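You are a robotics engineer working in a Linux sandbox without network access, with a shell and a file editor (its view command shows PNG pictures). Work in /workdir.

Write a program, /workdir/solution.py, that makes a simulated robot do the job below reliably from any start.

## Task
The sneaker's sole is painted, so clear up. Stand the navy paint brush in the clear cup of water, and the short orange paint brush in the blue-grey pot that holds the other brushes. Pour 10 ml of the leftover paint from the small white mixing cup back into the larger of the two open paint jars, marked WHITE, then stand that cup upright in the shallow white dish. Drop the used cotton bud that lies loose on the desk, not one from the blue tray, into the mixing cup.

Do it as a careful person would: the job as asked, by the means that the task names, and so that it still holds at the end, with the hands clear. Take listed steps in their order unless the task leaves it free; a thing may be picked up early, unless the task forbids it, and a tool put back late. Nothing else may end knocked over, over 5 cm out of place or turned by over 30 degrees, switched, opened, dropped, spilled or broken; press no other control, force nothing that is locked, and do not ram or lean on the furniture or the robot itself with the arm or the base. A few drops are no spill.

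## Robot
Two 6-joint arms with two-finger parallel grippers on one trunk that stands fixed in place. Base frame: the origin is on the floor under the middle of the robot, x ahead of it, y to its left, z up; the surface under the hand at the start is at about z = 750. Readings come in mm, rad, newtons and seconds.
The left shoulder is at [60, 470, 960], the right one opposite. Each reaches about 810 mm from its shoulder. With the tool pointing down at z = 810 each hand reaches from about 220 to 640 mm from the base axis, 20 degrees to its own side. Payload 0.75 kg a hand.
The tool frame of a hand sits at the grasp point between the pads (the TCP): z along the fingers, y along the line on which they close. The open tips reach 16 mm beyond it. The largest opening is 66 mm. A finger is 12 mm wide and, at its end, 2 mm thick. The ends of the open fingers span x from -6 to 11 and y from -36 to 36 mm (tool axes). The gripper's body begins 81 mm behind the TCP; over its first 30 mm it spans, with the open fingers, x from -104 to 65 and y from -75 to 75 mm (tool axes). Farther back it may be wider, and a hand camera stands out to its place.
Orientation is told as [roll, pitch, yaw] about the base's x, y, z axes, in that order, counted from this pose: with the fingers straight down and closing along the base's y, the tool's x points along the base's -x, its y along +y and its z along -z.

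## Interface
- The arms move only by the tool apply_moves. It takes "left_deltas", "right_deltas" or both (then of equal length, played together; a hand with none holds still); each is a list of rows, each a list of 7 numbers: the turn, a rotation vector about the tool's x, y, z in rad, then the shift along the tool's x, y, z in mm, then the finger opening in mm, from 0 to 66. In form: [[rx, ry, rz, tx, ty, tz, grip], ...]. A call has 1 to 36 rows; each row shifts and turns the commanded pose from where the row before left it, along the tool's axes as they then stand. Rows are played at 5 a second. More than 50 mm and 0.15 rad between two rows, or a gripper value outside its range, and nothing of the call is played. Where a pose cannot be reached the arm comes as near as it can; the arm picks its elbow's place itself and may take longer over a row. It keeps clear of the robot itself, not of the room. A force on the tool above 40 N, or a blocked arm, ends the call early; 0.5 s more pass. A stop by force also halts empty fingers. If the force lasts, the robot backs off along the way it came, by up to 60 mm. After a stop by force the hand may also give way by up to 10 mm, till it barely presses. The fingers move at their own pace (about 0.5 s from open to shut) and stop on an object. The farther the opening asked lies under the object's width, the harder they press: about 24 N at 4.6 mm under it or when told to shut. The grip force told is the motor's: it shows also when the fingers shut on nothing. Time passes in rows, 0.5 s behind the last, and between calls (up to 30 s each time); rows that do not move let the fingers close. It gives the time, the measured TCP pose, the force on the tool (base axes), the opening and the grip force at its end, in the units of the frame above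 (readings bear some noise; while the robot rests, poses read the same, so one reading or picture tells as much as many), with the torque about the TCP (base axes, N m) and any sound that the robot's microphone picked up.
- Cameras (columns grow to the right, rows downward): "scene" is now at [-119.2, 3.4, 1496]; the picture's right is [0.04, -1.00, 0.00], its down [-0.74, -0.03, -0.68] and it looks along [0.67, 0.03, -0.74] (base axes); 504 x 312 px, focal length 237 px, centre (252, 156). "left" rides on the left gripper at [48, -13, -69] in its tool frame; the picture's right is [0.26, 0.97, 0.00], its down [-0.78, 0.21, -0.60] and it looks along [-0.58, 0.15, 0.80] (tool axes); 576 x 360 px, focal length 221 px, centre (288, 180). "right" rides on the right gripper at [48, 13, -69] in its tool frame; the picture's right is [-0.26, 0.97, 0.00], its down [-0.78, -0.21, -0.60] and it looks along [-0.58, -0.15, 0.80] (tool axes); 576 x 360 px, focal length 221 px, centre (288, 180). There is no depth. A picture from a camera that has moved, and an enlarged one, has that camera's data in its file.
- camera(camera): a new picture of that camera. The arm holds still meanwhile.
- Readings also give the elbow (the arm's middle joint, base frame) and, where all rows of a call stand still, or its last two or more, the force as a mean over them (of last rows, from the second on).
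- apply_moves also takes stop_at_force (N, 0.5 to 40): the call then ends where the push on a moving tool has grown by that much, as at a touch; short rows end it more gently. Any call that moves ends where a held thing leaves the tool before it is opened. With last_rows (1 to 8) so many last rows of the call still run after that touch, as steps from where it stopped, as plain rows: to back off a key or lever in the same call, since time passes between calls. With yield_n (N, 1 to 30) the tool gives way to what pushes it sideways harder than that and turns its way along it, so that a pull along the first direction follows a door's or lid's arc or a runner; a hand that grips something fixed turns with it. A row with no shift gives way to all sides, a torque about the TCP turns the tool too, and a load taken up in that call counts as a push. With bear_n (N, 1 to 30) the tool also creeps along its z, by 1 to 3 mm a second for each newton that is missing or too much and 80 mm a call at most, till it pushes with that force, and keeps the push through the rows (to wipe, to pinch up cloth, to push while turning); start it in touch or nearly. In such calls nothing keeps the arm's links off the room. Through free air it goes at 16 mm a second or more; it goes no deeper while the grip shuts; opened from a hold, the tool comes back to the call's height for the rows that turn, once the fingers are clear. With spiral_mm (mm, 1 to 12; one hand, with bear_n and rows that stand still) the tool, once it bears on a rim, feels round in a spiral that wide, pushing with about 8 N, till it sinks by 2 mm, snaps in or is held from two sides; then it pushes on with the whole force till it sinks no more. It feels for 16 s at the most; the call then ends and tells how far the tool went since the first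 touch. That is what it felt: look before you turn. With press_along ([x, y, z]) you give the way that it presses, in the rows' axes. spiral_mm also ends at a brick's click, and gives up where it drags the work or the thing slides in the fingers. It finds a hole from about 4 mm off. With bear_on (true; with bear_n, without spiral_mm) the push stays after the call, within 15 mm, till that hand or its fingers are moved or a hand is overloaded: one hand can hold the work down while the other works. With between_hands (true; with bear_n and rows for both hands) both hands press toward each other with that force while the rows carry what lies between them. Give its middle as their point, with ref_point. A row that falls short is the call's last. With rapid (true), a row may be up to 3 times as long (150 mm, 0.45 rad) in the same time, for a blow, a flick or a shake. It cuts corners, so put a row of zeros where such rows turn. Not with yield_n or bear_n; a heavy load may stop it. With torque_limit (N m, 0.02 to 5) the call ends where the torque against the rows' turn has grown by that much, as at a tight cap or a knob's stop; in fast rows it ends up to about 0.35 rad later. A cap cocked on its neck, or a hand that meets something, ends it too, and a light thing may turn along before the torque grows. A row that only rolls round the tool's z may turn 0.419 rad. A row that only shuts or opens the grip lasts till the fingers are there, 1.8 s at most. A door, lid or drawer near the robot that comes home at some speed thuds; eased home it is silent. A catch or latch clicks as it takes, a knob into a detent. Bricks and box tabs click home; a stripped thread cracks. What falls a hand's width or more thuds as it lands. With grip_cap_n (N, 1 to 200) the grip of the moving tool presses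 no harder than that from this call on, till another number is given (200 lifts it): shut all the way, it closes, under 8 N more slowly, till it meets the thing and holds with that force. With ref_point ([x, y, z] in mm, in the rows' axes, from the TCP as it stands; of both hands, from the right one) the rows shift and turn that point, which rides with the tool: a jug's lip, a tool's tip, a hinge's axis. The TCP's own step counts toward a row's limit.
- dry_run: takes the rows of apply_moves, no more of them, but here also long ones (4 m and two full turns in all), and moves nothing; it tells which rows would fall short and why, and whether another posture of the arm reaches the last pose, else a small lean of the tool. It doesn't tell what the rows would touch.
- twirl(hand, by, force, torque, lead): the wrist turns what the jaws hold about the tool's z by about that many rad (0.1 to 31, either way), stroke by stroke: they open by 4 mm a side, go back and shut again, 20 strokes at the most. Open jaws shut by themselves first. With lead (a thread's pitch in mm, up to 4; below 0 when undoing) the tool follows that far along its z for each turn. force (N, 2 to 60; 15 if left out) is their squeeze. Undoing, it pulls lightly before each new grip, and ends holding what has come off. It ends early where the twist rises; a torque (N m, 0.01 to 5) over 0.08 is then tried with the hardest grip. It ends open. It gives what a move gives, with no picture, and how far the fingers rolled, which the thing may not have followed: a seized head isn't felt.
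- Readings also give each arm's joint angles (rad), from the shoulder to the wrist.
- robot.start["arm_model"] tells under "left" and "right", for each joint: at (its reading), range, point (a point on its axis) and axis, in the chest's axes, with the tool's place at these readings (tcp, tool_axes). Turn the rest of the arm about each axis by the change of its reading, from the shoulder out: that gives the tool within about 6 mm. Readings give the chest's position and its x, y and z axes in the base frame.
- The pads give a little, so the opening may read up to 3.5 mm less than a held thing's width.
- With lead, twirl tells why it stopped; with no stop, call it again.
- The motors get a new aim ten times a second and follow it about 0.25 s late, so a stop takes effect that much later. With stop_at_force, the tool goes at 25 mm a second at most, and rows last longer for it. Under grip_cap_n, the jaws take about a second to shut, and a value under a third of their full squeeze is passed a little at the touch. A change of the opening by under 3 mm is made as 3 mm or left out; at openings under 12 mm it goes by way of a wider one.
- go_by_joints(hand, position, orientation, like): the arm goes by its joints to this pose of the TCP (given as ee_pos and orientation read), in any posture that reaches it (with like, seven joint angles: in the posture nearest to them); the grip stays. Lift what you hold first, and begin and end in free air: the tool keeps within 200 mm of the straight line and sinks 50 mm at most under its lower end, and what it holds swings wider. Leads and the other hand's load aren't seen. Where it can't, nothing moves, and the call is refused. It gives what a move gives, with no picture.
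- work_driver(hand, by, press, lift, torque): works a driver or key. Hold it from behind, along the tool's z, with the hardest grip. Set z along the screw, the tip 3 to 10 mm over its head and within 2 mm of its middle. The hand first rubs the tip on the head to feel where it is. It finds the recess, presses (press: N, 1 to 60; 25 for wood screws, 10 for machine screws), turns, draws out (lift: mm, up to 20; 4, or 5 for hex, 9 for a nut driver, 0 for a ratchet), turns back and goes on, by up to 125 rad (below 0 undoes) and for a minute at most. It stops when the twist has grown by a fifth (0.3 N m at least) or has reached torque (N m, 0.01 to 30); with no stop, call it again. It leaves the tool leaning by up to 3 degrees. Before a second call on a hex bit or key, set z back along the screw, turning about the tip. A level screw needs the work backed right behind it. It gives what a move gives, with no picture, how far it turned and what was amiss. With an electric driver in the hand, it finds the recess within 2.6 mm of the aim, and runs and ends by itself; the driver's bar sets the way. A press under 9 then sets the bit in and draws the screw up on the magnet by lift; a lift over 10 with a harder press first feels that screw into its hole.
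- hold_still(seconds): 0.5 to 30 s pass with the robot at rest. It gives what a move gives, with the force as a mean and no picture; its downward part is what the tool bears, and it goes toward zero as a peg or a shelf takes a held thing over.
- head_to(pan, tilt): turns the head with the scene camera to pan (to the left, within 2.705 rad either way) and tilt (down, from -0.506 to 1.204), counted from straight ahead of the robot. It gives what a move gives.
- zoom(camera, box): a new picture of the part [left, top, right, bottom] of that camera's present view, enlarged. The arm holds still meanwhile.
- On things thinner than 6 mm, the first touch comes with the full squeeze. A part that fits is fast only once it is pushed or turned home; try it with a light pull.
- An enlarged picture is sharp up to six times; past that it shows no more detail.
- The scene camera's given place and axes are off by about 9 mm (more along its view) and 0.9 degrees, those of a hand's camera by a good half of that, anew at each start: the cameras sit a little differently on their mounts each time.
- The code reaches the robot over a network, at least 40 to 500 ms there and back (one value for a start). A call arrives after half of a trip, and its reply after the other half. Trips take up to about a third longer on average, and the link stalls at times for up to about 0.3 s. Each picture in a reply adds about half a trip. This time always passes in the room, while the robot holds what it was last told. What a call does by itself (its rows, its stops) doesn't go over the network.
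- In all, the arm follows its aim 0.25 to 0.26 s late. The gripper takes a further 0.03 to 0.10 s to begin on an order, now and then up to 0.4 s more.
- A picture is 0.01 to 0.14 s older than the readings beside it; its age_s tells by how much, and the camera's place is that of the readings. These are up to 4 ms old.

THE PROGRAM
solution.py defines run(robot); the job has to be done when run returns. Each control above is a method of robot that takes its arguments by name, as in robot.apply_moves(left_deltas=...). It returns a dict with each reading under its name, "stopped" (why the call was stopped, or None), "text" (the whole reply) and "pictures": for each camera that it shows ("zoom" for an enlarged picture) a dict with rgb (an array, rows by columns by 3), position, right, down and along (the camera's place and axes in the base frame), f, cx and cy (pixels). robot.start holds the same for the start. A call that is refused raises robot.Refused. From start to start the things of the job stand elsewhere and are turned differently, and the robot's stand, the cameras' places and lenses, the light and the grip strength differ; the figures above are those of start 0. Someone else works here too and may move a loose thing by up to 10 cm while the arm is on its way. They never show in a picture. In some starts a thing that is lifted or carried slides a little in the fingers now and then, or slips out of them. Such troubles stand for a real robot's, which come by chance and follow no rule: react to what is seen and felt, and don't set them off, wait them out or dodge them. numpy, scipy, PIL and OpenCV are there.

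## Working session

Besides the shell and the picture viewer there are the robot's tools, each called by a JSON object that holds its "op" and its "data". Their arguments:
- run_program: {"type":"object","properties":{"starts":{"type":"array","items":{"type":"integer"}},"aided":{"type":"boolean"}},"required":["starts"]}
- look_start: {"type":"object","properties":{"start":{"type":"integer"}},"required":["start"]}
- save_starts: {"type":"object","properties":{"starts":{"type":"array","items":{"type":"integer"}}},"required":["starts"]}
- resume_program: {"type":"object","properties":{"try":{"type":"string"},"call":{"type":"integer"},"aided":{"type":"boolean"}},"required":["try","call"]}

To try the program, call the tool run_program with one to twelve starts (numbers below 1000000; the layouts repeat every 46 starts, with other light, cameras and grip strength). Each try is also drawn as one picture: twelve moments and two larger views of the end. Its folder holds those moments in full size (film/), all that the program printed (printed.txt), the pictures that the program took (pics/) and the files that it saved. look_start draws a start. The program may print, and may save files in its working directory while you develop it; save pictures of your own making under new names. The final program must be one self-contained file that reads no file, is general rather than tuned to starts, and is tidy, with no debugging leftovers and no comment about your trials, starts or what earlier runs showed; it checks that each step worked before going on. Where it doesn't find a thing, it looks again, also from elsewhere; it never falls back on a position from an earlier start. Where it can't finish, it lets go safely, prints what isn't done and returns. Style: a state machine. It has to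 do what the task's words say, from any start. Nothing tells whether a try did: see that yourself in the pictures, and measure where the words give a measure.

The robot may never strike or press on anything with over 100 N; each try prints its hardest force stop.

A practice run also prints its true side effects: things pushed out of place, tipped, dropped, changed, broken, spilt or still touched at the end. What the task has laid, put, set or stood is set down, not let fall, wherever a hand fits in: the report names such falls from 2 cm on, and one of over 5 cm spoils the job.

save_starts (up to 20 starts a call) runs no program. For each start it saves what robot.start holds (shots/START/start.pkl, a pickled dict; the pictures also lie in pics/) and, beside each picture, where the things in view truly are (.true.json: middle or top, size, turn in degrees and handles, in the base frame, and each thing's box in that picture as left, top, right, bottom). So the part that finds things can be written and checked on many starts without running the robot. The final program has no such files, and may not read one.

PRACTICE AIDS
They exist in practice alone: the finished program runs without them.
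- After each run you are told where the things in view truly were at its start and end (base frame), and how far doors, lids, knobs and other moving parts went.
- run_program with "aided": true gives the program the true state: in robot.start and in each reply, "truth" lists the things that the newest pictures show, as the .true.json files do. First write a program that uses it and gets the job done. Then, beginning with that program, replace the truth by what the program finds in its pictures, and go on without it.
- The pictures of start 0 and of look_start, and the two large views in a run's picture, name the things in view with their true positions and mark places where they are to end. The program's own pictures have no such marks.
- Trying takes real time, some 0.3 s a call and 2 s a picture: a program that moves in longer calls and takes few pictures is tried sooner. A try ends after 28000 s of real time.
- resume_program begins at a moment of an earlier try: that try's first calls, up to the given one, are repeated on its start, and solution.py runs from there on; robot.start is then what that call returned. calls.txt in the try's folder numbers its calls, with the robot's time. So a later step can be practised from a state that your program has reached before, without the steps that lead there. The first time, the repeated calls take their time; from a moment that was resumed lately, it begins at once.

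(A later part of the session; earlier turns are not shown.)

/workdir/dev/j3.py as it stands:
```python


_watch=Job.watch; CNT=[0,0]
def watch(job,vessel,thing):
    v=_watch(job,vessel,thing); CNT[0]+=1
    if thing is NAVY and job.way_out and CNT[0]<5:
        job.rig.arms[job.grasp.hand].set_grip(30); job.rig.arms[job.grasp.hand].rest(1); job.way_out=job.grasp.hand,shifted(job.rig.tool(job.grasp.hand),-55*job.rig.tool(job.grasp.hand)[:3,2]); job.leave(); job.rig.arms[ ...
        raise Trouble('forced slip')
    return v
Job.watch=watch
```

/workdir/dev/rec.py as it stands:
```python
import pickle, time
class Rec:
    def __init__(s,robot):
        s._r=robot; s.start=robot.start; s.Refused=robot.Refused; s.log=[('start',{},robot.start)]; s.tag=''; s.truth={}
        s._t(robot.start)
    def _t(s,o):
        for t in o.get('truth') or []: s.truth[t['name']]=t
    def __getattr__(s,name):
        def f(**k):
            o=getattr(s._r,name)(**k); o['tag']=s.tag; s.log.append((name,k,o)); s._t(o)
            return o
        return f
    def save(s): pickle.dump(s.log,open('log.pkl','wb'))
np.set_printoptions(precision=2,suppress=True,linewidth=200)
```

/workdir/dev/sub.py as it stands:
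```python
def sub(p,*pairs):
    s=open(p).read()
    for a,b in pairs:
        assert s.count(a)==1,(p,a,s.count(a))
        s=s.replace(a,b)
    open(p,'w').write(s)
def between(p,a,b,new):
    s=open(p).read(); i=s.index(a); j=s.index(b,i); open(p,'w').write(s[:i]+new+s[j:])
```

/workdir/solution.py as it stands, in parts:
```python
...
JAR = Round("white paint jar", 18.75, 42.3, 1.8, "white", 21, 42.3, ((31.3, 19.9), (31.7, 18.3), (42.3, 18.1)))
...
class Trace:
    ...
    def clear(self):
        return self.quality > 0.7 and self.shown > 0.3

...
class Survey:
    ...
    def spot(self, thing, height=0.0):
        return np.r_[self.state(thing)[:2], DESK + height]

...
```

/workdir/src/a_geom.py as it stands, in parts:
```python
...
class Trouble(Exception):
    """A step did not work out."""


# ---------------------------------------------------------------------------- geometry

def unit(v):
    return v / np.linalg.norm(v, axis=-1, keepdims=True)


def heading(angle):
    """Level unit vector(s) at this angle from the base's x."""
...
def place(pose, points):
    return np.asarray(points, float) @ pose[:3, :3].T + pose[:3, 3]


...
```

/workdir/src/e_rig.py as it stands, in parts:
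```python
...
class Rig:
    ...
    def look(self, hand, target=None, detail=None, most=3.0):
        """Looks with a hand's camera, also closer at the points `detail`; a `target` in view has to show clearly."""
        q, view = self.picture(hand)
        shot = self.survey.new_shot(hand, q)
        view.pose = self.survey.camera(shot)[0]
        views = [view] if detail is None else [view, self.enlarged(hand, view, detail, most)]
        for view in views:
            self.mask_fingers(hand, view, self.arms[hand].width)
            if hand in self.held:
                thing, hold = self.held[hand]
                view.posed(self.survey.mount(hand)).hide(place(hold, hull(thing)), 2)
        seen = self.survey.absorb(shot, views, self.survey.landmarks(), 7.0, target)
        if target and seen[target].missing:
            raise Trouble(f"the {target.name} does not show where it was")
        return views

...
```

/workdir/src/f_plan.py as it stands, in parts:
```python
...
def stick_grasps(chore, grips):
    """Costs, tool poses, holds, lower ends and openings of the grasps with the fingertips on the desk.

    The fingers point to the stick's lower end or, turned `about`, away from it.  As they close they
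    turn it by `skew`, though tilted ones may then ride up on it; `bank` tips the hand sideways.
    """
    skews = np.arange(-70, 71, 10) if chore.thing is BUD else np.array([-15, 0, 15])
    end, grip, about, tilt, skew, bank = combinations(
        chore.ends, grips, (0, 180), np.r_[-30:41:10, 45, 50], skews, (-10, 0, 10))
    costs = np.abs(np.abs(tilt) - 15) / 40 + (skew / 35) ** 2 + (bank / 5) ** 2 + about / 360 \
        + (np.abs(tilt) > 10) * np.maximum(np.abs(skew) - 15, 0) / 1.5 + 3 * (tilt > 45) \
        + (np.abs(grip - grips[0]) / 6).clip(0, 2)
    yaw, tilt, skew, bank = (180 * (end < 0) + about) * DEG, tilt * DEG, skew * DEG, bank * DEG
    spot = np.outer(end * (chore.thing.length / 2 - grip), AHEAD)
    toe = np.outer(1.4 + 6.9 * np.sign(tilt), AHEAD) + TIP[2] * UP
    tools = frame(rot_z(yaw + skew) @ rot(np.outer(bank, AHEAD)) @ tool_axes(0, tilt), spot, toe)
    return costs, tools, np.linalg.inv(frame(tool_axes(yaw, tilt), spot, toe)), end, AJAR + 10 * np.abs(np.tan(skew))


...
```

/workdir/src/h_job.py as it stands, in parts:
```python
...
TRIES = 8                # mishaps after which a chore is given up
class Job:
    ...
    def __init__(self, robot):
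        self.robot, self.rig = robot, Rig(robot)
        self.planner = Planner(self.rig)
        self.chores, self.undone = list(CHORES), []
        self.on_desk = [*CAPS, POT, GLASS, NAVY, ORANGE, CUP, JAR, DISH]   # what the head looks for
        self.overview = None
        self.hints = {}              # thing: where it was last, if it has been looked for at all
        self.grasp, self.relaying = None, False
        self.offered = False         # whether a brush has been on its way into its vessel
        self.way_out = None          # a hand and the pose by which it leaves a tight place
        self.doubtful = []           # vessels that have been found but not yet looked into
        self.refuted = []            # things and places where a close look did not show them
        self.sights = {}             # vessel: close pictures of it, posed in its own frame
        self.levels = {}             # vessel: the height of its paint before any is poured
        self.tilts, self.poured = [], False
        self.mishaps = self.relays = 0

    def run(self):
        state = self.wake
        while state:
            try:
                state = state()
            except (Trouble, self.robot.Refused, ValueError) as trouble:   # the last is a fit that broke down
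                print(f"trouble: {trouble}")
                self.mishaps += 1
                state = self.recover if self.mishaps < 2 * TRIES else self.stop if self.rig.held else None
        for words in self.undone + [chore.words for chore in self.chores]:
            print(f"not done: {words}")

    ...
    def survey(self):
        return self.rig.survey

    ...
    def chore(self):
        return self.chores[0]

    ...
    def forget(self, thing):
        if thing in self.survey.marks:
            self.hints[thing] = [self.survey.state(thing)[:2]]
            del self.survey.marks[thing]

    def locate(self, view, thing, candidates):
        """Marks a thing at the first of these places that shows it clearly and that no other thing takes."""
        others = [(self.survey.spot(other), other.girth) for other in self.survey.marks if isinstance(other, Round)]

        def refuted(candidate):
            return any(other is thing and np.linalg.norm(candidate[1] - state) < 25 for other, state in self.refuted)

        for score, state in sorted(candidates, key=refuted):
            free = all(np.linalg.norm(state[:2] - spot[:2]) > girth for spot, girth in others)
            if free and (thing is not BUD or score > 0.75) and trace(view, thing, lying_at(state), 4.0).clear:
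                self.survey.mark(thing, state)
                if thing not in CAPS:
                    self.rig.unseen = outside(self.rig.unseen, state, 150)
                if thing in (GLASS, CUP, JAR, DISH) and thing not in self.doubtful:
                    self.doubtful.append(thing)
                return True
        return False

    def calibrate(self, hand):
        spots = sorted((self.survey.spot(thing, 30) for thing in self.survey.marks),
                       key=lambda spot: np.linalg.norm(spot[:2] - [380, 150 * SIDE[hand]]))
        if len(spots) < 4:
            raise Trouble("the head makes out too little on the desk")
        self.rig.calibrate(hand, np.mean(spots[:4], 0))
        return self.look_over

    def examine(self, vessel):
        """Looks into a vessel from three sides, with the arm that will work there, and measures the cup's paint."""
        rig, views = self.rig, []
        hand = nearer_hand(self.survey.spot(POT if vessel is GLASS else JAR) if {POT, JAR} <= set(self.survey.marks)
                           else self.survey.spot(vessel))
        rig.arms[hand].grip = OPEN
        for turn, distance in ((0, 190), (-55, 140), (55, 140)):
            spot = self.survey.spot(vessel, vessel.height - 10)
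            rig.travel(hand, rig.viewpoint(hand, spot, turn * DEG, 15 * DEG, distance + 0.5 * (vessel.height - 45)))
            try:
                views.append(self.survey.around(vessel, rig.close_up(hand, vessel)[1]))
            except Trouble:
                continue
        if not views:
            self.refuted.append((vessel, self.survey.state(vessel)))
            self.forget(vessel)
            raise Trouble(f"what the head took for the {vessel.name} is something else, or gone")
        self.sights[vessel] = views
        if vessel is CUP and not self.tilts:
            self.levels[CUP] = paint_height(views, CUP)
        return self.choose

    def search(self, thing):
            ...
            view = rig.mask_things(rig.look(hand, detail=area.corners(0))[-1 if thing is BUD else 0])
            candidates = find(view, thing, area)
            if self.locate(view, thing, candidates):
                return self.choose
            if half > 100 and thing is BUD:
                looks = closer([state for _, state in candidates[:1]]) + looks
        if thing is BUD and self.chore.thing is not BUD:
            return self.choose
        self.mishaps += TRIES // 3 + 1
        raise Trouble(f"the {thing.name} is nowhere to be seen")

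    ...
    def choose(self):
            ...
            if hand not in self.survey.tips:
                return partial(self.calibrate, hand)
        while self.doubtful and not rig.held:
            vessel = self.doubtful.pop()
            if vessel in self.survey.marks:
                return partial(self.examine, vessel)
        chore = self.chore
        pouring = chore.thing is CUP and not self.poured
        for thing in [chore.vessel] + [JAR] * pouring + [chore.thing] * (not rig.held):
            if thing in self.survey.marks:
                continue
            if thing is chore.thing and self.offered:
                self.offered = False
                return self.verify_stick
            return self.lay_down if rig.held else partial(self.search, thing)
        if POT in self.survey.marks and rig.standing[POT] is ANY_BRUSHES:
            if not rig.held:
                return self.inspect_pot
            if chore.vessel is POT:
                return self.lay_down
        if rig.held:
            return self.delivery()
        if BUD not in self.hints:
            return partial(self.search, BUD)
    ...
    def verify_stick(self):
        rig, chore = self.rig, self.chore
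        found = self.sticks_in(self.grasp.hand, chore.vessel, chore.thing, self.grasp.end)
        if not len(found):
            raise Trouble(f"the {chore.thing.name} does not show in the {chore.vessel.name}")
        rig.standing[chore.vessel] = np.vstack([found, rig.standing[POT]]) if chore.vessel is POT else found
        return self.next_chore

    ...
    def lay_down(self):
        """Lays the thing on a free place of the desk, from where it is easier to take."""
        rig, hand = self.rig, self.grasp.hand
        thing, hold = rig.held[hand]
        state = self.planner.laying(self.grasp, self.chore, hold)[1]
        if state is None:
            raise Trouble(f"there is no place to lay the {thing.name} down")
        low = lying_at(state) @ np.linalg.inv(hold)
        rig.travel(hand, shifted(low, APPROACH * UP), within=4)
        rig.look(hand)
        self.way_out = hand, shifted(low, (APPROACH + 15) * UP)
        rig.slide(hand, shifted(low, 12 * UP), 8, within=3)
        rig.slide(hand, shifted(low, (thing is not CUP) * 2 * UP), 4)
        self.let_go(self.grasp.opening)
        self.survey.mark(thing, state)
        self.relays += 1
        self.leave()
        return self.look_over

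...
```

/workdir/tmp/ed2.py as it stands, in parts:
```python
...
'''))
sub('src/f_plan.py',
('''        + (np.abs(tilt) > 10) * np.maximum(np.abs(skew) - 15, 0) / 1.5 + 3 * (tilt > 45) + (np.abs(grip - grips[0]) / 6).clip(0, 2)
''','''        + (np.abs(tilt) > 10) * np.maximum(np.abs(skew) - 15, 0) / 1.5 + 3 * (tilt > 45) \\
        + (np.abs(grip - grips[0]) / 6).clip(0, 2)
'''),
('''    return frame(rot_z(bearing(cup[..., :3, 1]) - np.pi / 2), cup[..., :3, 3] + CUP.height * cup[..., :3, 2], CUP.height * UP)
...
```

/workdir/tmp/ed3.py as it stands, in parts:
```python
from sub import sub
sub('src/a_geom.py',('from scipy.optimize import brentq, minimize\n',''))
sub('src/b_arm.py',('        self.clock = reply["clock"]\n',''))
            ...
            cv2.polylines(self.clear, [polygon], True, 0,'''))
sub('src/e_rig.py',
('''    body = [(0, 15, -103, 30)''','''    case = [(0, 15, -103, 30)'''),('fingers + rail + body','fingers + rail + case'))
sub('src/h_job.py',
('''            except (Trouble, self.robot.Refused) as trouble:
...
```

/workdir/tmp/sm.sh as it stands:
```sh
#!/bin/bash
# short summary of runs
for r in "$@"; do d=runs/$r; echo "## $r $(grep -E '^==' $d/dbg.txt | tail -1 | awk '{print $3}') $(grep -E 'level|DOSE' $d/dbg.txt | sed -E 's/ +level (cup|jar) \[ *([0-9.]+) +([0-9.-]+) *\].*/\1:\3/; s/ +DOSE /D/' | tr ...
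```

```bash
cd /workdir && ./py - <<'E'
from sub import sub
sub('src/a_geom.py',('''    """A step did not work out."""
''','''    """A step did not work out."""


class Missing(Trouble):
    """A close look did not show a thing at its place."""

    def __init__(self, thing):
        super().__init__(f"the {thing.name} does not show where it was expected")
        self.thing = thing
'''))
sub('src/e_rig.py',('''            raise Trouble(f"the {target.name} does not show where it was")
''','''            raise Missing(target)
'''))
sub('src/h_job.py',
('''                self.mishaps += 1
                state = self.recover''','''                if isinstance(trouble, Missing):
                    self.refuted.append((trouble.thing, self.survey.spot(trouble.thing)))
                    self.forget(trouble.thing)
                self.mishaps += 1
                state = self.recover'''),
('''that no other thing takes."""
''','''that no other thing takes.

        A place that a close look has refuted comes last, and after a second time not at all.
        """
'''),
('''        def refuted(candidate):
            return any(other is thing and np.linalg.norm(candidate[1] - state) < 25 for other, state in self.refuted)

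        for score, state in sorted(candidates, key=refuted):
            free = all(np.linalg.norm(state[:2] - spot[:2]) > girth for spot, girth in others)
''','''        def refusals(state):
            return sum(other is thing and np.linalg.norm(state[:2] - spot[:2]) < 25 for other, spot in self.refuted)

        for score, state in sorted(candidates, key=lambda candidate: refusals(candidate[1])):
            free = refusals(state) < 2 and all(np.linalg.norm(state[:2] - spot[:2]) > girth for spot, girth in others)
'''),
('''            except Trouble:
                continue
        if not views:
            self.refuted.append((vessel, self.survey.state(vessel)))
            self.forget(vessel)
            raise Trouble(f"what the head took for the {vessel.name} is something else, or gone")
''','''            except Missing:
                continue
        if not views:
            raise Missing(vessel)
'''),
('''        self.mishaps += TRIES // 3 + 1
''','''        self.refuted.clear()
        self.mishaps += TRIES // 3 + 1
'''),
('''        for thing in [chore.vessel] + [JAR] * pouring + [chore.thing] * (not rig.held):
            if thing in self.survey.marks:
                continue
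            if thing is chore.thing and self.offered:
                self.offered = False
                return self.verify_stick
            return self.lay_down if rig.held else partial(self.search, thing)
''','''        if self.offered and not rig.held and chore.vessel in self.survey.marks:
            return self.verify_stick
        for thing in [chore.vessel] + [JAR] * pouring + [chore.thing] * (not rig.held):
            if thing not in self.survey.marks:
                return self.lay_down if rig.held else partial(self.search, thing)
'''),
('''        self.offered = False         # whether a brush has been on its way into its vessel
''','''        self.offered = False         # whether a brush that has left the hand may be in its vessel
'''),
('''        if not len(found):
            raise Trouble(f"the {chore.thing.name} does not show in the {chore.vessel.name}")
''','''        self.offered = False
        if not len(found):
            raise Trouble(f"the {chore.thing.name} does not show in the {chore.vessel.name}")
        self.forget(chore.thing)
'''),
('''        self.relays += 1
''','''        self.relays, self.offered = self.relays + 1, False
'''))
E
./mk && ./py tmp/lint.py; awk 'length>120{print FNR": "length": "$0}' solution.py; ./mk dev/rec.py dev/j1.py dev/j3.py && python -c "import solution"; rm -f dbg.txt; sed -n '/    def choose/,/    def delivery/p' src/h_job.py
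```

```text
once: []
unused top: []
attr never read []
undefined set()
    def choose(self):
        rig = self.rig
        if not self.chores:
            return None
        if self.mishaps >= TRIES:
            return self.lay_down if rig.held else self.give_up
        for hand in SIDE:
            if hand not in self.survey.tips:
                return partial(self.calibrate, hand)
        while self.doubtful and not rig.held:
            vessel = self.doubtful.pop()
            if vessel in self.survey.marks:
                return partial(self.examine, vessel)
        chore = self.chore
        pouring = chore.thing is CUP and not self.poured
        if self.offered and not rig.held and chore.vessel in self.survey.marks:
            return self.verify_stick
        for thing in [chore.vessel] + [JAR] * pouring + [chore.thing] * (not rig.held):
            if thing not in self.survey.marks:
                return self.lay_down if rig.held else partial(self.search, thing)
        if POT in self.survey.marks and rig.standing[POT] is ANY_BRUSHES:
            if not rig.held:
                return self.inspect_pot
            if chore.vessel is POT:
                return self.lay_down
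        if rig.held:
            return self.delivery()
        if BUD not in self.hints:
            return partial(self.search, BUD)
        if pouring and CUP not in self.levels:
            return partial(self.examine, CUP)
        if chore.thing is NAVY and BUD in self.survey.marks:
            self.planner.reserve(CHORES[-1])
        cost, self.grasp = self.planner.best_grasp(chore, True, pouring)
        self.relaying = False
        if cost > 14 + 10 * self.relays:
            least, grasp = self.planner.best_grasp(chore)
            if cost - least > 10 and self.relays < 2:
                self.grasp, self.relaying = grasp, True
        if self.grasp is None:
            raise Trouble(f"no hand can take the {chore.thing.name} where it has to go")
        return self.pick

    def delivery(self):
```

```bash
cd /workdir && ./py - <<'E'
from sub import sub
sub('src/h_job.py',
('''            if hand not in self.survey.tips:
                return partial(self.calibrate, hand)
''','''            if hand not in self.calibrated:
                return partial(self.calibrate, hand)
'''),
('''        self.rig.calibrate(hand, np.mean(spots[:4], 0))
''','''        first = self.mishaps % min(3, len(spots) - 3)   # each new attempt looks elsewhere
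        self.rig.calibrate(hand, np.mean(spots[first:first + 4], 0))
        self.calibrated.append(hand)
'''),
('''        self.overview = None
''','''        self.overview, self.calibrated = None, []
'''))
E
./mk dev/rec.py dev/j1.py dev/j3.py && python -c "import solution"; rm -f dbg.txt
```

```text
(no output)
```

{"op": "run_program", "data": {"starts": [58], "aided": true}}

```text
start 58: the program ran to its end; ended at 619 s after 394 calls; force stops 0; side effects: none; picture: runs/028_start58/film.png
truly, at the start (base frame, mm): navy paint brush middle [342.0, -373.0, 753.0], turned 115.0 degrees; rinsing cup middle [480.0, -115.0, 793.0], turned 89.0 degrees; short orange paint brush middle [343.0, -69.0, 753.0], turned -120.0 degrees; brush pot middle [505.0, -325.0, 800.0], turned 180.0 degrees; mixing cup middle [238.0, -61.0, 773.0], turned -91.0 degrees; white paint jar middle [317.0, 63.0, 771.0], turned 133.0 degrees; white paint dish middle [238.0, 220.0, 764.0], turned -170.0 degrees; cotton bud middle [549.0, -91.0, 752.0], turned 112.0 degrees; red paint brush middle [485.0, -332.0, 838.0], turned 179.0 degrees; yellow paint brush middle [484.0, -319.0, 837.0], turned -178.0 degrees; wax dauber middle [492.0, -242.0, 785.0], turned -180.0 degrees; yellow jar cap middle [484.0, 246.0, 789.0], turned -90.0 degrees; folded cleaning cloth middle [555.0, 110.0, 753.0], its own corners [[617.0, 180.0, 751.0], [610.0, 181.0, 753.0], [611.0, 177.0, 754.0], [615.0, 173.0, 756.0]], 27% lying open; yellow paint jar middle [484.0, 246.0, 771.0], turned -90.0 degrees; red jar cap middle [547.0, 266.0, 789.0], turned -90.0 degrees; black jar cap middle [486.0, 322.0, 789.0], turned -90.0 degrees
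truly, at the end (base frame, mm): navy paint brush middle [489.0, -145.0, 843.0], turned 99.0 degrees; rinsing cup middle [480.0, -115.0, 793.0], turned 89.0 degrees; short orange paint brush middle [521.0, -320.0, 822.0], turned 73.0 degrees; brush pot middle [505.0, -325.0, 800.0], turned 180.0 degrees; mixing cup middle [239.0, 220.0, 780.0], turned -95.0 degrees; white paint jar middle [317.0, 63.0, 771.0], turned 133.0 degrees; white paint dish middle [238.0, 220.0, 764.0], turned -170.0 degrees; cotton bud middle [236.0, 231.0, 793.0], turned 108.0 degrees; black jar cap middle [486.0, 322.0, 789.0], turned -90.0 degrees; sponge middle [520.0, 530.0, 766.0]; small spray bottle middle [530.0, 670.0, 862.0], turned -150.0 degrees; black paint jar middle [486.0, 322.0, 771.0], turned -90.0 degrees; yellow jar cap middle [484.0, 246.0, 789.0], turned -90.0 degrees; wax dauber middle [492.0, -242.0, 785.0], turned -180.0 degrees; yellow paint jar middle [484.0, 246.0, 771.0], turned -90.0 degrees; red jar cap middle [547.0, 266.0, 789.0], turned -90.0 degrees
truly, parts that move: middle desk drawer slides from 0 (shut) to 220 (open) mm: 0 at the start, 0 to 0 on the way, 0 at the end; right desk drawer slides from 0 (shut) to 220 (open) mm: 0 at the start, 0 to 0 on the way, 0 at the end; kitchen scale tare button slides from 0 (shut) to 2 (open) mm: -0 at the start, -0 to -0 on the way, -0 at the end; small spray bottle trigger turns from 0 (shut) to 20 (open) degrees: -0 at the start, -0 to -0 on the way, -0 at the end
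trouble: forced slip
trouble: the navy brush is not in the hand
by its level the jar has got 9.5 ml
trouble: the cotton bud is not in the hand
trouble: the cotton bud is not in the hand
```

```bash
cd /workdir && sed -n '/look_over:bud/,$p' runs/028_start58/dbg.txt | cut -c1-170 | head -52; echo; for r in runs/02[0-8]_start*; do awk -v r=${r#runs/} '/grasp /{g=$0} /^== pick:bud/{p=1; s=r g} p&&/touch/{s=s" t"$2} p&&/shut/{s=s" w"$3" toe"$NF} p&&/!!/{print s" MISS "substr($0,16,30); p=0} p&&/^== (insert|lay)/{print s; p=0}' $r/dbg.txt; done | tr -s ' '
```

```text
== look_over:bud t=422 call 264
   pot [3 6] water [3 5] jar [2 4] cupd [-1  5]
   grasp right  tilt 0 bank -10 skew 60 1
== pick:bud t=427 call 272
   look r 4mm *bud 0.99/1.0 +1 [1.6 1.1]
   touch -3.2
   touch -3.3
   shut: width 0.0 force [-15.4 -10.4   6.3] toe z 0.9
   hold1 0.13 [ 0.2  0.4 -0.7] [-9.5 -0.4 -1.5] width 0.0  ('true', [11.0, -4.0, 44.0])
   !! Trouble('the cotton bud is not in the hand')
== recover:bud t=472 call 297
== look_over:bud t=472 call 297
   pot [3 7] water [3 6] jar [2 5] cupd [-1  5]
== search:bud t=481 call 305 cotton bud
   buds 0.82[554. -82.] 0.53[ 658. -143.]
   look r 2mm  +1 
   buds 0.88[554. -86.] 0.53[536. -59.]
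   grasp right  tilt 0 bank -10 skew 40 1
== pick:bud t=492 call 309
   look r 3mm *bud 0.95/1.0 +1 [0.7 1.1]
   touch -2.3
   touch -2.1
   shut: width 0.4 force [-1.3 -1.3  4.9] toe z 2.0
   hold1 0.16 [0.  0.5 0. ] [ 2.5 -0.2  0.1] width 0.4  ('true', [8.0, -18.0, 43.0])
   !! Trouble('the cotton bud is not in the hand')
== recover:bud t=529 call 334
== look_over:bud t=529 call 334
   pot [3 7] water [3 6] jar [2 5] cupd [-1  6]
== search:bud t=537 call 342 cotton bud
   buds 0.92[555. -75.] 0.53[ 659. -142.]
   look r 3mm  +1 
   buds 0.84[553. -79.]
   grasp left  tilt 44 bank 10 skew 10 -1
== pick:bud t=549 call 346
   look l 0mm *bud 0.85/1.0 +0 [3.1 2.2]
   touch 1.9
   touch 1.8
   shut: width 3.8 force [-1.4  0.9  1.1] toe z 2.3
   hold1 0.49 [ 0.  -1.1 -0.2] [ 2.1  0.  -1.3] width 3.8  ('true', [-0.0, -4.0, 0.0])
== insert:bud t=591 call 373
   look l 0mm  +0 
   watch 0.99/1.0/2.6
   hold2 0.61 [ 0.9 -0.7  0.4] [ 1.8 -0.  -1.6] width 3.8  ('true', [-1.0, -3.0, -1.0])
   watch 0.99/0.8/2.6
   MOVED 381 cotton bud [235.0, 237.0, 816.0] [236.0, 231.0, 793.0] t 604.2
== verify_stick:bud t=608 call 383
   look l 1mm *cupd 0.99/1.0 +1 [ 0.4 -0.3]
   sticks 0.61[-7. 33. 65.] 0.36[-13.  32.  72.] 0.35[-29.  18.  68.]
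== look_over t=612 call 387
   pot [3 7] water [3 6] jar [2 5] cupd [0 5]

020_start10 grasp right tilt 30 bank 0 skew 0 1 t0.4 w3.8 toe0.5
020_start11 grasp left tilt 40 bank 0 skew 10 1 t1.3 w3.5 toe1.6
020_start3 grasp left tilt 40 bank 0 skew 10 -1 t0.4 w3.9 toe0.7
020_start7 grasp left tilt 20 bank 0 skew 0 -1 t-2.0 w3.6 toe-1.4
020_start7 grasp left tilt 40 bank 0 skew 10 -1 MISS the cotton bud does not show w
020_start7 grasp left tilt 0 bank 0 skew 0 -1 MISS the cotton bud does not show w
020_start7 grasp left tilt 20 bank 0 skew 10 1 t-1.4 w3.6 toe-1.5
020_start8 grasp right relay tilt 30 bank 0 skew 10 -1 t-1.0 w0.0 toe0.8 MISS the cotton bud is not in the h
020_start8 grasp right relay tilt 40 bank 0 skew 10 -1 t-1.1 w3.7 toe-0.8
020_start8 grasp left tilt 0 bank 0 skew 0 -1 MISS the cotton bud does not show w
020_start8 grasp left tilt 10 bank 0 skew 30 -1 t0.7 w3.7 toe0.9
020_start9 grasp right tilt 40 bank 0 skew 10 -1 t-1.2 w3.5 toe-0.7
021_start13 grasp left tilt -29 bank 10 skew 10 -1 t-4.6 t-4.4 w4.0 toe-3.2
021_start14 grasp left tilt 30 bank 0 skew 10 -1 t0.7 w3.6 toe1.6
021_start15 grasp left tilt 45 bank 0 skew 10 1 t0.5 w3.5 toe1.7
021_start16 grasp left tilt 40 bank 0 skew 10 1 t-0.4 w4.0 toe-0.0
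021_start17 grasp left tilt 10 bank 0 skew 60 1 t-0.1 w3.6 toe-0.0
021_start18 grasp left tilt 44 bank -10 skew 20 1 t-0.4 t-0.6 w3.6 toe-0.1
022_start19 grasp left tilt 10 bank -10 skew 20 1 t0.3 t0.5 w0.0 toe4.7 MISS the cotton bud is not in the h
022_start19 grasp left tilt -10 bank 10 skew 0 1 t-1.1 t-1.4 w4.2 toe-0.1
022_start20 grasp left tilt 30 bank 0 skew 10 -1 t0.5 w3.6 toe0.7
022_start21 grasp left tilt 40 bank 0 skew 0 -1 t0.4 w3.7 toe0.6
022_start22 grasp left tilt 29 bank -10 skew 20 1 t-0.1 t0.0 w0.0 toe4.1 MISS the cotton bud is not in the h
022_start22 grasp left tilt -29 bank 10 skew 10 1 t-2.2 t-2.1 w3.8 toe-1.1
022_start23 grasp right tilt 40 bank 0 skew 0 1 t-1.0 w3.6 toe-0.9
022_start24 grasp left tilt 40 bank 0 skew 10 -1 t2.2 w3.6 toe2.3
023_start22 grasp left tilt 44 bank -10 skew 20 1 t1.0 t0.9 w0.0 toe4.2 MISS the cotton bud is not in the h
023_start22 grasp left tilt -29 bank 10 skew 10 1 t-1.0 t-1.0 w3.6 toe0.3
023_start25 grasp left tilt 30 bank 0 skew 10 -1 t-0.1 w3.6 toe0.1
023_start26 grasp left tilt 20 bank 0 skew 0 -1 t0.3 w3.7 toe0.4
023_start27 grasp left tilt 40 bank 0 skew 0 -1 t1.2 w4.6 toe1.2
023_start28 grasp left tilt 40 bank 0 skew 10 1 t0.7 w3.6 toe2.5
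023_start29 grasp left tilt 45 bank 0 skew 10 -1 t2.3 w4.6 toe2.4
024_start46 grasp left tilt 0 bank 10 skew 10 -1 t-0.5 t-0.5 w3.6 toe0.0
024_start47 grasp right tilt -10 bank 0 skew 20 1 t-3.8 w3.6 toe-2.6
024_start48 grasp left tilt 40 bank 0 skew 10 -1 t1.0 w3.7 toe1.1
024_start49 grasp left tilt 40 bank 0 skew 10 -1 t-0.4 w4.2 toe-0.3
024_start50 grasp left tilt 45 bank 0 skew 10 -1 t1.4 w4.1 toe1.4
024_start51 grasp left tilt 30 bank 0 skew 10 -1 t1.2 w3.5 toe1.9
025_start52 grasp left tilt 30 bank 0 skew 0 -1 t-0.1 w3.6 toe-0.1
025_start53 grasp left tilt 20 bank 0 skew 0 -1 t0.7 w3.9 toe0.8
025_start54 grasp right relay tilt 30 bank 0 skew 10 1 t-1.3 w3.6 toe-1.2
025_start54 grasp left tilt 20 bank 0 skew 0 1 t-0.3 w3.6 toe0.1
025_start55 grasp right tilt 30 bank 0 skew 10 -1 t0.4 w3.7 toe0.1
025_start56 grasp right tilt 30 bank 0 skew 0 1 t-0.9 w4.3 toe-0.6
025_start57 grasp left tilt 10 bank 0 skew 60 1 t-1.5 w3.6 toe-1.1
027_start58 grasp right tilt 39 bank -10 skew 0 1 t-0.5 t-0.3 w4.6 toe0.3
028_start58 grasp right tilt 0 bank -10 skew 60 1 t-3.2 t-3.3 w0.0 toe0.9 MISS the cotton bud is not in the h
028_start58 grasp right tilt 0 bank -10 skew 40 1 t-2.3 t-2.1 w0.4 toe2.0 MISS the cotton bud is not in the h
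028_start58 grasp left tilt 44 bank 10 skew 10 -1 t1.9 t1.8 w3.8 toe2.3
```

```bash
cd /workdir && ./py - <<'E'
from sub import sub
sub('src/f_plan.py',
('''(np.abs(tilt) > 10) * np.maximum(np.abs(skew) - 15, 0) / 1.5 + 3 * (tilt > 45) \\
        + (np.abs(grip - grips[0]) / 6).clip(0, 2)
''','''((np.abs(tilt) > 10) + 2 * (bank != 0)) * np.maximum(np.abs(skew) - 15, 0) / 1.5 + 3 * (tilt > 45) \\
        + (np.abs(grip - grips[0]) / 6).clip(0, 2)
'''),
('''    turn it by `skew`, though tilted ones may then ride up on it; `bank` tips the hand sideways.
''','''    turn it by `skew`, though they may ride up on it if the hand is tilted, or tipped sideways by `bank`.
'''))
E
./mk dev/rec.py dev/j1.py && python -c "import solution"; rm -f dbg.txt
```

```text
(no output)
```

{"op": "run_program", "data": {"starts": [58,59,64,65,68,62], "aided": true}}

```text
start 58: the program ran to its end; ended at 539 s after 335 calls; force stops 0; side effects: none; picture: runs/029_start58/film.png
truly, at the start (base frame, mm): navy paint brush middle [342.0, -373.0, 753.0], turned 115.0 degrees; rinsing cup middle [480.0, -115.0, 793.0], turned 89.0 degrees; short orange paint brush middle [343.0, -69.0, 753.0], turned -120.0 degrees; brush pot middle [505.0, -325.0, 800.0], turned 180.0 degrees; mixing cup middle [238.0, -61.0, 773.0], turned -91.0 degrees; white paint jar middle [317.0, 63.0, 771.0], turned 133.0 degrees; white paint dish middle [238.0, 220.0, 764.0], turned -170.0 degrees; cotton bud middle [549.0, -91.0, 752.0], turned 112.0 degrees; red paint brush middle [485.0, -332.0, 838.0], turned 179.0 degrees; yellow paint brush middle [484.0, -319.0, 837.0], turned -178.0 degrees; wax dauber middle [492.0, -242.0, 785.0], turned -180.0 degrees; yellow jar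 cap middle [484.0, 246.0, 789.0], turned -90.0 degrees; folded cleaning cloth middle [555.0, 110.0, 753.0], its own corners [[617.0, 180.0, 751.0], [610.0, 181.0, 753.0], [611.0, 177.0, 754.0], [615.0, 173.0, 756.0]], 27% lying open; yellow paint jar middle [484.0, 246.0, 771.0], turned -90.0 degrees; red jar cap middle [547.0, 266.0, 789.0], turned -90.0 degrees; black jar cap middle [486.0, 322.0, 789.0], turned -90.0 degrees
truly, at the end (base frame, mm): navy paint brush middle [448.0, -121.0, 844.0], turned 10.0 degrees; rinsing cup middle [480.0, -115.0, 793.0], turned 90.0 degrees; short orange paint brush middle [522.0, -322.0, 822.0], turned 63.0 degrees; brush pot middle [505.0, -325.0, 800.0], turned 180.0 degrees; mixing cup middle [252.0, 149.0, 780.0], turned -79.0 degrees; white paint jar middle [317.0, 63.0, 771.0], turned 133.0 degrees; white paint dish middle [253.0, 149.0, 764.0], turned -171.0 degrees; cotton bud middle [259.0, 167.0, 800.0], turned -121.0 degrees; black jar cap middle [486.0, 322.0, 789.0], turned -90.0 degrees; sponge middle [520.0, 530.0, 766.0]; small spray bottle middle [530.0, 670.0, 862.0], turned -150.0 degrees; black paint jar middle [486.0, 322.0, 771.0], turned -90.0 degrees; yellow jar cap middle [484.0, 246.0, 789.0], turned -90.0 degrees; wax dauber middle [492.0, -242.0, 785.0], turned -180.0 degrees; yellow paint jar middle [484.0, 246.0, 771.0], turned -90.0 degrees; red jar cap middle [547.0, 266.0, 789.0], turned -90.0 degrees
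truly, parts that move: middle desk drawer slides from 0 (shut) to 220 (open) mm: 0 at the start, 0 to 0 on the way, 0 at the end; right desk drawer slides from 0 (shut) to 220 (open) mm: 0 at the start, 0 to 0 on the way, 0 at the end; kitchen scale tare button slides from 0 (shut) to 2 (open) mm: -0 at the start, -0 to -0 on the way, -0 at the end; small spray bottle trigger turns from 0 (shut) to 20 (open) degrees: -0 at the start, -0 to -0 on the way, -0 at the end
by its level the jar has got 10.4 ml
trouble: no hand can take the cotton bud where it has to go

start 59: the program ran to its end; ended at 458 s after 303 calls; force stops 0; side effects: none; picture: runs/029_start59/film.png
truly, at the start (base frame, mm): navy paint brush middle [357.0, -349.0, 753.0], turned -59.0 degrees; rinsing cup middle [479.0, -150.0, 793.0], turned -145.0 degrees; short orange paint brush middle [260.0, -174.0, 753.0], turned -95.0 degrees; brush pot middle [505.0, -325.0, 800.0], turned 180.0 degrees; mixing cup middle [264.0, -35.0, 773.0], turned 91.0 degrees; white paint jar middle [368.0, 114.0, 771.0], turned 13.0 degrees; white paint dish middle [290.0, 115.0, 764.0], turned -97.0 degrees; cotton bud middle [490.0, -81.0, 752.0], turned -11.0 degrees; yellow jar cap middle [484.0, 246.0, 789.0], turned -90.0 degrees; folded cleaning cloth middle [555.0, 110.0, 753.0], its own corners [[617.0, 180.0, 751.0], [610.0, 181.0, 753.0], [611.0, 177.0, 754.0], [615.0, 173.0, 756.0]], 27% lying open; yellow paint jar middle [484.0, 246.0, 771.0], turned -90.0 degrees; wax dauber middle [492.0, -242.0, 785.0], turned -180.0 degrees; red jar cap middle [547.0, 266.0, 789.0], turned -90.0 degrees; yellow paint brush middle [484.0, -319.0, 837.0], turned -178.0 degrees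; black jar cap middle [486.0, 322.0, 789.0], turned -90.0 degrees; red paint jar middle [547.0, 266.0, 771.0], turned -90.0 degrees
truly, at the end (base frame, mm): navy paint brush middle [433.0, -177.0, 842.0], turned 23.0 degrees; rinsing cup middle [463.0, -167.0, 793.0], turned -143.0 degrees; short orange paint brush middle [487.0, -339.0, 826.0], turned 168.0 degrees; brush pot middle [505.0, -325.0, 800.0], turned 180.0 degrees; mixing cup middle [289.0, 116.0, 780.0], turned 89.0 degrees; white paint jar middle [368.0, 114.0, 771.0], turned 13.0 degrees; white paint dish middle [290.0, 115.0, 764.0], turned -97.0 degrees; cotton bud middle [286.0, 135.0, 799.0], turned -89.0 degrees; red paint brush middle [484.0, -331.0, 837.0], turned 178.0 degrees; black jar cap middle [486.0, 322.0, 789.0], turned -90.0 degrees; sponge middle [520.0, 530.0, 766.0]; small spray bottle middle [530.0, 670.0, 862.0], turned -150.0 degrees; black paint jar middle [486.0, 322.0, 771.0], turned -90.0 degrees; yellow jar cap middle [484.0, 246.0, 789.0], turned -90.0 degrees; yellow paint jar middle [484.0, 246.0, 771.0], turned -90.0 degrees; wax dauber middle [492.0, -242.0, 785.0], turned -180.0 degrees
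truly, parts that move: middle desk drawer slides from 0 (shut) to 220 (open) mm: 0 at the start, 0 to 0 on the way, 0 at the end; kitchen scale tare button slides from 0 (shut) to 2 (open) mm: -0 at the start, -0 to -0 on the way, -0 at the end; right desk drawer slides from 0 (shut) to 220 (open) mm: 0 at the start, 0 to 0 on the way, 0 at the end; small spray bottle trigger turns from 0 (shut) to 20 (open) degrees: -0 at the start, -0 to -0 on the way, -0 at the end
by its level the jar has got 10.8 ml

start 64: the program ran to its end; ended at 514 s after 324 calls; force stops 0; side effects: none; picture: runs/029_start64/film.png
truly, at the start (base frame, mm): navy paint brush middle [328.0, -138.0, 753.0], turned -120.0 degrees; rinsing cup middle [539.0, -103.0, 793.0], turned -97.0 degrees; short orange paint brush middle [462.0, 8.0, 753.0], turned 90.0 degrees; brush pot middle [555.0, -275.0, 800.0], turned 180.0 degrees; mixing cup middle [289.0, 124.0, 773.0], turned 52.0 degrees; white paint jar middle [496.0, 201.0, 771.0], turned 145.0 degrees; white paint dish middle [281.0, 301.0, 764.0], turned -87.0 degrees; cotton bud middle [523.0, -37.0, 752.0], turned -166.0 degrees; yellow jar cap middle [534.0, 296.0, 789.0], turned -90.0 degrees; yellow paint brush middle [534.0, -269.0, 837.0], turned -178.0 degrees; red paint brush middle [535.0, -282.0, 838.0], turned 179.0 degrees; yellow paint jar middle [534.0, 296.0, 771.0], turned -90.0 degrees; black jar cap middle [536.0, 372.0, 789.0], turned -90.0 degrees; wax dauber middle [542.0, -192.0, 785.0], turned 180.0 degrees; red jar cap middle [597.0, 316.0, 789.0], turned -90.0 degrees; black paint jar middle [536.0, 372.0, 771.0], turned -90.0 degrees
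truly, at the end (base frame, mm): navy paint brush middle [571.0, -98.0, 844.0], turned -170.0 degrees; rinsing cup middle [539.0, -103.0, 793.0], turned -97.0 degrees; short orange paint brush middle [571.0, -271.0, 822.0], turned 69.0 degrees; brush pot middle [555.0, -275.0, 800.0], turned 180.0 degrees; mixing cup middle [279.0, 300.0, 780.0], turned 96.0 degrees; white paint jar middle [496.0, 201.0, 771.0], turned 145.0 degrees; white paint dish middle [281.0, 301.0, 764.0], turned -87.0 degrees; cotton bud middle [277.0, 320.0, 800.0], turned 91.0 degrees; black jar cap middle [536.0, 372.0, 789.0], turned -90.0 degrees; black paint jar middle [536.0, 372.0, 771.0], turned -90.0 degrees; yellow jar cap middle [534.0, 296.0, 789.0], turned -90.0 degrees; yellow paint jar middle [534.0, 296.0, 771.0], turned -90.0 degrees; sponge middle [570.0, 580.0, 766.0]; kitchen scale tare button middle [554.0, -655.0, 769.0], slid to -0.0 (shut 0.0, open 2.0); right desk drawer middle [359.0, -485.0, 633.0], slid to 0.0 (shut 0.0, open 220.0); red jar cap middle [597.0, 316.0, 789.0], turned -90.0 degrees
truly, parts that move: right desk drawer slides from 0 (shut) to 220 (open) mm: 0 at the start, 0 to 0 on the way, 0 at the end; kitchen scale tare button slides from 0 (shut) to 2 (open) mm: -0 at the start, -0 to -0 on the way, -0 at the end; middle desk drawer slides from 0 (shut) to 220 (open) mm: 0 at the start, 0 to 0 on the way, 0 at the end; left desk drawer slides from 0 (shut) to 220 (open) mm: 0 at the start, 0 to 0 on the way, 0 at the end
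by its level the jar has got 10.7 ml

start 65: the program ran to its end; ended at 465 s after 311 calls; force stops 0; side effects: none; picture: runs/029_start65/film.png
truly, at the start (base frame, mm): navy paint brush middle [301.0, -312.0, 753.0], turned -180.0 degrees; rinsing cup middle [475.0, -1.0, 793.0], turned 89.0 degrees; short orange paint brush middle [343.0, -180.0, 753.0], turned -144.0 degrees; brush pot middle [505.0, -225.0, 800.0], turned 180.0 degrees; mixing cup middle [408.0, 130.0, 773.0], turned -74.0 degrees; white paint jar middle [357.0, 311.0, 771.0], turned 160.0 degrees; white paint dish middle [335.0, 425.0, 764.0], turned 31.0 degrees; cotton bud middle [553.0, 83.0, 752.0], turned -152.0 degrees; red paint brush middle [485.0, -232.0, 838.0], turned 179.0 degrees; yellow paint brush middle [484.0, -219.0, 837.0], turned -178.0 degrees; wax dauber middle [492.0, -142.0, 785.0], turned 180.0 degrees; yellow jar cap middle [484.0, 346.0, 789.0], turned -90.0 degrees; yellow paint jar middle [484.0, 346.0, 771.0], turned -90.0 degrees; folded cleaning cloth middle [555.0, 210.0, 753.0], its own corners [[617.0, 280.0, 751.0], [610.0, 280.0, 753.0], [611.0, 276.0, 754.0], [615.0, 273.0, 756.0]], 27% lying open; red jar cap middle [547.0, 366.0, 789.0], turned -90.0 degrees; black jar cap middle [486.0, 422.0, 789.0], turned -90.0 degrees
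truly, at the end (base frame, mm): rinsing cup middle [478.0, 1.0, 793.0], turned 89.0 degrees; short orange paint brush middle [522.0, -226.0, 821.0], turned 52.0 degrees; brush pot middle [505.0, -225.0, 800.0], turned 180.0 degrees; mixing cup middle [336.0, 424.0, 780.0], turned -27.0 degrees; white paint jar middle [357.0, 311.0, 771.0], turned 160.0 degrees; white paint dish middle [335.0, 425.0, 764.0], turned 31.0 degrees; cotton bud middle [345.0, 410.0, 796.0], turned -61.0 degrees; black jar cap middle [486.0, 422.0, 789.0], turned -90.0 degrees; yellow jar cap middle [484.0, 346.0, 789.0], turned -90.0 degrees; black paint jar middle [486.0, 422.0, 771.0], turned -90.0 degrees; yellow paint jar middle [484.0, 346.0, 771.0], turned -90.0 degrees; kitchen scale tare button middle [504.0, -605.0, 769.0], slid to -0.0 (shut 0.0, open 2.0); red jar cap middle [547.0, 366.0, 789.0], turned -90.0 degrees; red paint jar middle [547.0, 366.0, 771.0], turned -90.0 degrees; sponge middle [520.0, 630.0, 766.0]; kitchen scale middle [590.0, -550.0, 759.0], turned -90.0 degrees
truly, parts that move: kitchen scale tare button slides from 0 (shut) to 2 (open) mm: -0 at the start, -0 to -0 on the way, -0 at the end; left desk drawer slides from 0 (shut) to 220 (open) mm: 0 at the start, 0 to 0 on the way, 0 at the end
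by its level the jar has got 10.2 ml

start 68: the program ran to its end; ended at 496 s after 341 calls; force stops 0; side effects: none; picture: runs/029_start68/film.png
truly, at the start (base frame, mm): navy paint brush middle [301.0, -348.0, 753.0], turned -20.0 degrees; rinsing cup middle [484.0, -113.0, 793.0], turned -58.0 degrees; short orange paint brush middle [293.0, -191.0, 753.0], turned 96.0 degrees; brush pot middle [505.0, -325.0, 800.0], turned 180.0 degrees; mixing cup middle [250.0, -50.0, 773.0], turned 30.0 degrees; white paint jar middle [313.0, 77.0, 771.0], turned 95.0 degrees; white paint dish middle [352.0, 327.0, 764.0], turned -101.0 degrees; cotton bud middle [523.0, 2.0, 752.0], turned 28.0 degrees; red paint brush middle [485.0, -332.0, 838.0], turned 179.0 degrees; yellow paint brush middle [484.0, -319.0, 837.0], turned -178.0 degrees; wax dauber middle [492.0, -242.0, 785.0], turned -180.0 degrees; open wax tin middle [590.0, -295.0, 760.0], turned 180.0 degrees; brown sneaker middle [630.0, -435.0, 801.0], turned -176.0 degrees; yellow jar cap middle [484.0, 246.0, 789.0], turned -90.0 degrees; yellow paint jar middle [484.0, 246.0, 771.0], turned -90.0 degrees; grey insole middle [682.0, -177.0, 752.0], turned 3.0 degrees
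truly, at the end (base frame, mm): navy paint brush middle [512.0, -129.0, 843.0], turned 150.0 degrees; rinsing cup middle [484.0, -113.0, 793.0], turned -58.0 degrees; short orange paint brush middle [521.0, -322.0, 822.0], turned 66.0 degrees; brush pot middle [505.0, -325.0, 800.0], turned 180.0 degrees; mixing cup middle [349.0, 328.0, 780.0], turned 53.0 degrees; white paint jar middle [313.0, 77.0, 771.0], turned 95.0 degrees; white paint dish middle [352.0, 327.0, 764.0], turned -101.0 degrees; cotton bud middle [357.0, 310.0, 799.0], turned -74.0 degrees; black jar cap middle [486.0, 322.0, 789.0], turned -90.0 degrees; sponge middle [520.0, 530.0, 766.0]; small spray bottle middle [530.0, 670.0, 862.0], turned -150.0 degrees; black paint jar middle [486.0, 322.0, 771.0], turned -90.0 degrees; yellow jar cap middle [484.0, 246.0, 789.0], turned -90.0 degrees; yellow paint jar middle [484.0, 246.0, 771.0], turned -90.0 degrees; wax dauber middle [492.0, -242.0, 785.0], turned -180.0 degrees; red jar cap middle [547.0, 266.0, 789.0], turned -90.0 degrees
truly, parts that move: middle desk drawer slides from 0 (shut) to 220 (open) mm: 0 at the start, 0 to 0 on the way, 0 at the end; right desk drawer slides from 0 (shut) to 220 (open) mm: 0 at the start, 0 to 0 on the way, 0 at the end; small spray bottle trigger turns from 0 (shut) to 20 (open) degrees: -0 at the start, -0 to -0 on the way, -0 at the end; left desk drawer slides from 0 (shut) to 220 (open) mm: 0 at the start, 0 to 0 on the way, 0 at the end
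by its level the jar has got 10.8 ml

start 62: the program ran to its end; ended at 552 s after 361 calls; force stops 0; side effects: none; picture: runs/029_start62/film.png
truly, at the start (base frame, mm): navy paint brush middle [268.0, -363.0, 753.0], turned -36.0 degrees; rinsing cup middle [496.0, -113.0, 793.0], turned 180.0 degrees; short orange paint brush middle [314.0, -138.0, 753.0], turned 85.0 degrees; brush pot middle [505.0, -275.0, 800.0], turned 180.0 degrees; mixing cup middle [443.0, -29.0, 773.0], turned -166.0 degrees; white paint jar middle [391.0, 118.0, 771.0], turned -130.0 degrees; white paint dish middle [275.0, 369.0, 764.0], turned -128.0 degrees; cotton bud middle [467.0, 50.0, 752.0], turned -148.0 degrees; red paint brush middle [485.0, -282.0, 838.0], turned 179.0 degrees; yellow paint brush middle [484.0, -269.0, 837.0], turned -178.0 degrees; wax dauber middle [492.0, -192.0, 785.0], turned 180.0 degrees; yellow jar cap middle [484.0, 296.0, 789.0], turned -90.0 degrees; open wax tin middle [590.0, -245.0, 760.0], turned 180.0 degrees; folded cleaning cloth middle [555.0, 160.0, 753.0], its own corners [[617.0, 230.0, 751.0], [610.0, 230.0, 753.0], [611.0, 226.0, 754.0], [615.0, 223.0, 756.0]], 27% lying open; yellow paint jar middle [484.0, 296.0, 771.0], turned -90.0 degrees; brown sneaker middle [629.0, -385.0, 801.0], turned -176.0 degrees
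truly, at the end (base frame, mm): navy paint brush middle [525.0, -101.0, 842.0], turned -161.0 degrees; rinsing cup middle [496.0, -113.0, 793.0], turned 180.0 degrees; brush pot middle [505.0, -275.0, 800.0], turned 180.0 degrees; mixing cup middle [273.0, 371.0, 780.0], turned 108.0 degrees; white paint jar middle [391.0, 118.0, 771.0], turned -130.0 degrees; white paint dish middle [275.0, 369.0, 764.0], turned -128.0 degrees; cotton bud middle [271.0, 390.0, 800.0], turned 89.0 degrees; black jar cap middle [486.0, 372.0, 789.0], turned -90.0 degrees; black paint jar middle [486.0, 372.0, 771.0], turned -90.0 degrees; yellow jar cap middle [484.0, 296.0, 789.0], turned -90.0 degrees; sponge middle [520.0, 580.0, 766.0]; yellow paint jar middle [484.0, 296.0, 771.0], turned -90.0 degrees; red jar cap middle [547.0, 316.0, 789.0], turned -90.0 degrees; small spray bottle middle [530.0, 720.0, 862.0], turned -150.0 degrees; red paint jar middle [547.0, 316.0, 771.0], turned -90.0 degrees; green jar cap middle [610.0, 328.0, 789.0], turned -90.0 degrees
truly, parts that move: kitchen scale tare button slides from 0 (shut) to 2 (open) mm: -0 at the start, -0 to -0 on the way, -0 at the end; left desk drawer slides from 0 (shut) to 220 (open) mm: 0 at the start, 0 to 0 on the way, 0 at the end; right desk drawer slides from 0 (shut) to 220 (open) mm: 0 at the start, 0 to 0 on the way, 0 at the end; middle desk drawer slides from 0 (shut) to 220 (open) mm: 0 at the start, 0 to 0 on the way, 0 at the end
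by its level the jar has got 9.3 ml
```

```bash
cd /workdir && bash tmp/sm.sh 029_start{58,59,64,65,68,62}; echo; sed -n '/look_over:bud/,$p' runs/029_start58/dbg.txt | cut -c1-150 | head -14; echo; grep -B9 -A12 "MOVED.*rinsing" runs/029_start59/dbg.txt | cut -c1-150; echo; sed -n '/insert:navy/,/look_over/p' runs/029_start65/dbg.txt | cut -c1-150; ./py tmp/sheet.py 029_start{59,65,62}
```

```text
## 029_start58 t=529 cup:20.4 jar:29.3 jar:38.8 D10.4     tilts [76.99]
  look_over:bud t=438 call 266   !! Trouble('no hand can take the cotton bud where it has to go')
## 029_start59 t=450 cup:20.3 jar:28.0 jar:37.7 D10.8     tilts [77.3]
## 029_start64 t=507 cup:21.8 jar:29.0 jar:38.7 D10.7     tilts [72.65]
     grasp left relay tilt 20 bank 0 skew 0 -1
## 029_start65 t=460 cup:21.7 jar:29.0 jar:38.3 D10.2     tilts [72.96]
## 029_start68 t=491 cup:21.0 jar:29.1 jar:39.0 D10.8     tilts [75.13]
     grasp right relay tilt 30 bank 0 skew 10 -1
## 029_start62 t=547 cup:20.8 jar:28.9 jar:37.2 D9.2 jar:37.2 D9.2 jar:37.3 D9.3     tilts [75.75 77.8  79.85]

== look_over:bud t=438 call 266
   pot [0 6] water [1 5] jar [1 4] cupd [-1  5]
   !! Trouble('no hand can take the cotton bud where it has to go')
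== recover:bud t=444 call 274
== look_over:bud t=444 call 274
   pot [0 6] water [1 5] jar [1 4] cupd [-1  5]
== search:bud t=444 call 280 cotton bud
   buds 0.58[ 544. -148.] 0.53[ 658. -145.] 0.53[534. -88.]
   look r 3mm  +1 
   buds 
   look r 2mm  +3 
   buds 0.95[547. -86.]
   grasp right  tilt 29 bank -10 skew 10 1
== pick:bud t=466 call 288

== verify_cup:cup t=383 call 245
   look l 1mm  +3 
== look_over:bud t=388 call 249
   pot [-3  4] water [-2  3] jar [-2  3] cupd [-3  4]
   grasp right  tilt 0 bank 0 skew 60 -1
== pick:bud t=393 call 257
   look r 3mm *bud 0.98/1.0 +1 [-0.  -0.2]
   touch -3.8
   MOVED 274 navy paint brush [451.0, -164.0, 844.0] [433.0, -177.0, 842.0] t 419.5
   MOVED 274 rinsing cup [479.0, -150.0, 793.0] [463.0, -167.0, 793.0] t 419.5
   MOVED 274 cotton bud [490.0, -81.0, 752.0] [484.0, -98.0, 752.0] t 419.5
   shut: width 3.5 force [-13.6 -13.8   6.7] toe z -2.6
   hold1 0.44 [ 0.  -0.7 -0.2] [-8.2  0.   1.1] width 3.5  ('true', [-11.0, 0.0, -3.0])
== insert:bud t=424 call 278
   look r 0mm  +0 
   watch 0.96/1.0/1.1
   hold2 0.51 [0.  0.3 0.2] [-8.2 -0.   0.5] width 3.5  ('true', [-7.0, -0.0, -3.0])
   look r 0mm  +0 
   watch 0.96/1.0/1.1
   hold2 0.51 [ 0.   0.2 -0.4] [0.1 0.2 0.2] width 3.5  ('true', [1.0, -0.0, -2.0])
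   watch 0.97/0.5/1.4
   MOVED 290 cotton bud [285.0, 137.0, 812.0] [286.0, 135.0, 799.0] t 438.7

== insert:navy t=194 call 132
   look r 1mm  +6 
   watch 0.96/1.0/1.4
   hold2 0.79 [0.2 0.5 0. ] [-1.7  0.   4.1] width 4.6  ('true', [-3.0, -1.0, 2.0])
   watch 1.00/0.9/4.3
== verify_stick:navy t=217 call 145
   look r 1mm *water 0.93/1.0 +1 [0.1 0.4]
   sticks 0.52[-78. -36. 176.] 0.28[-74. -36. 179.] 0.13[-77.   2. 185.]
== look_over:orange t=224 call 149
```

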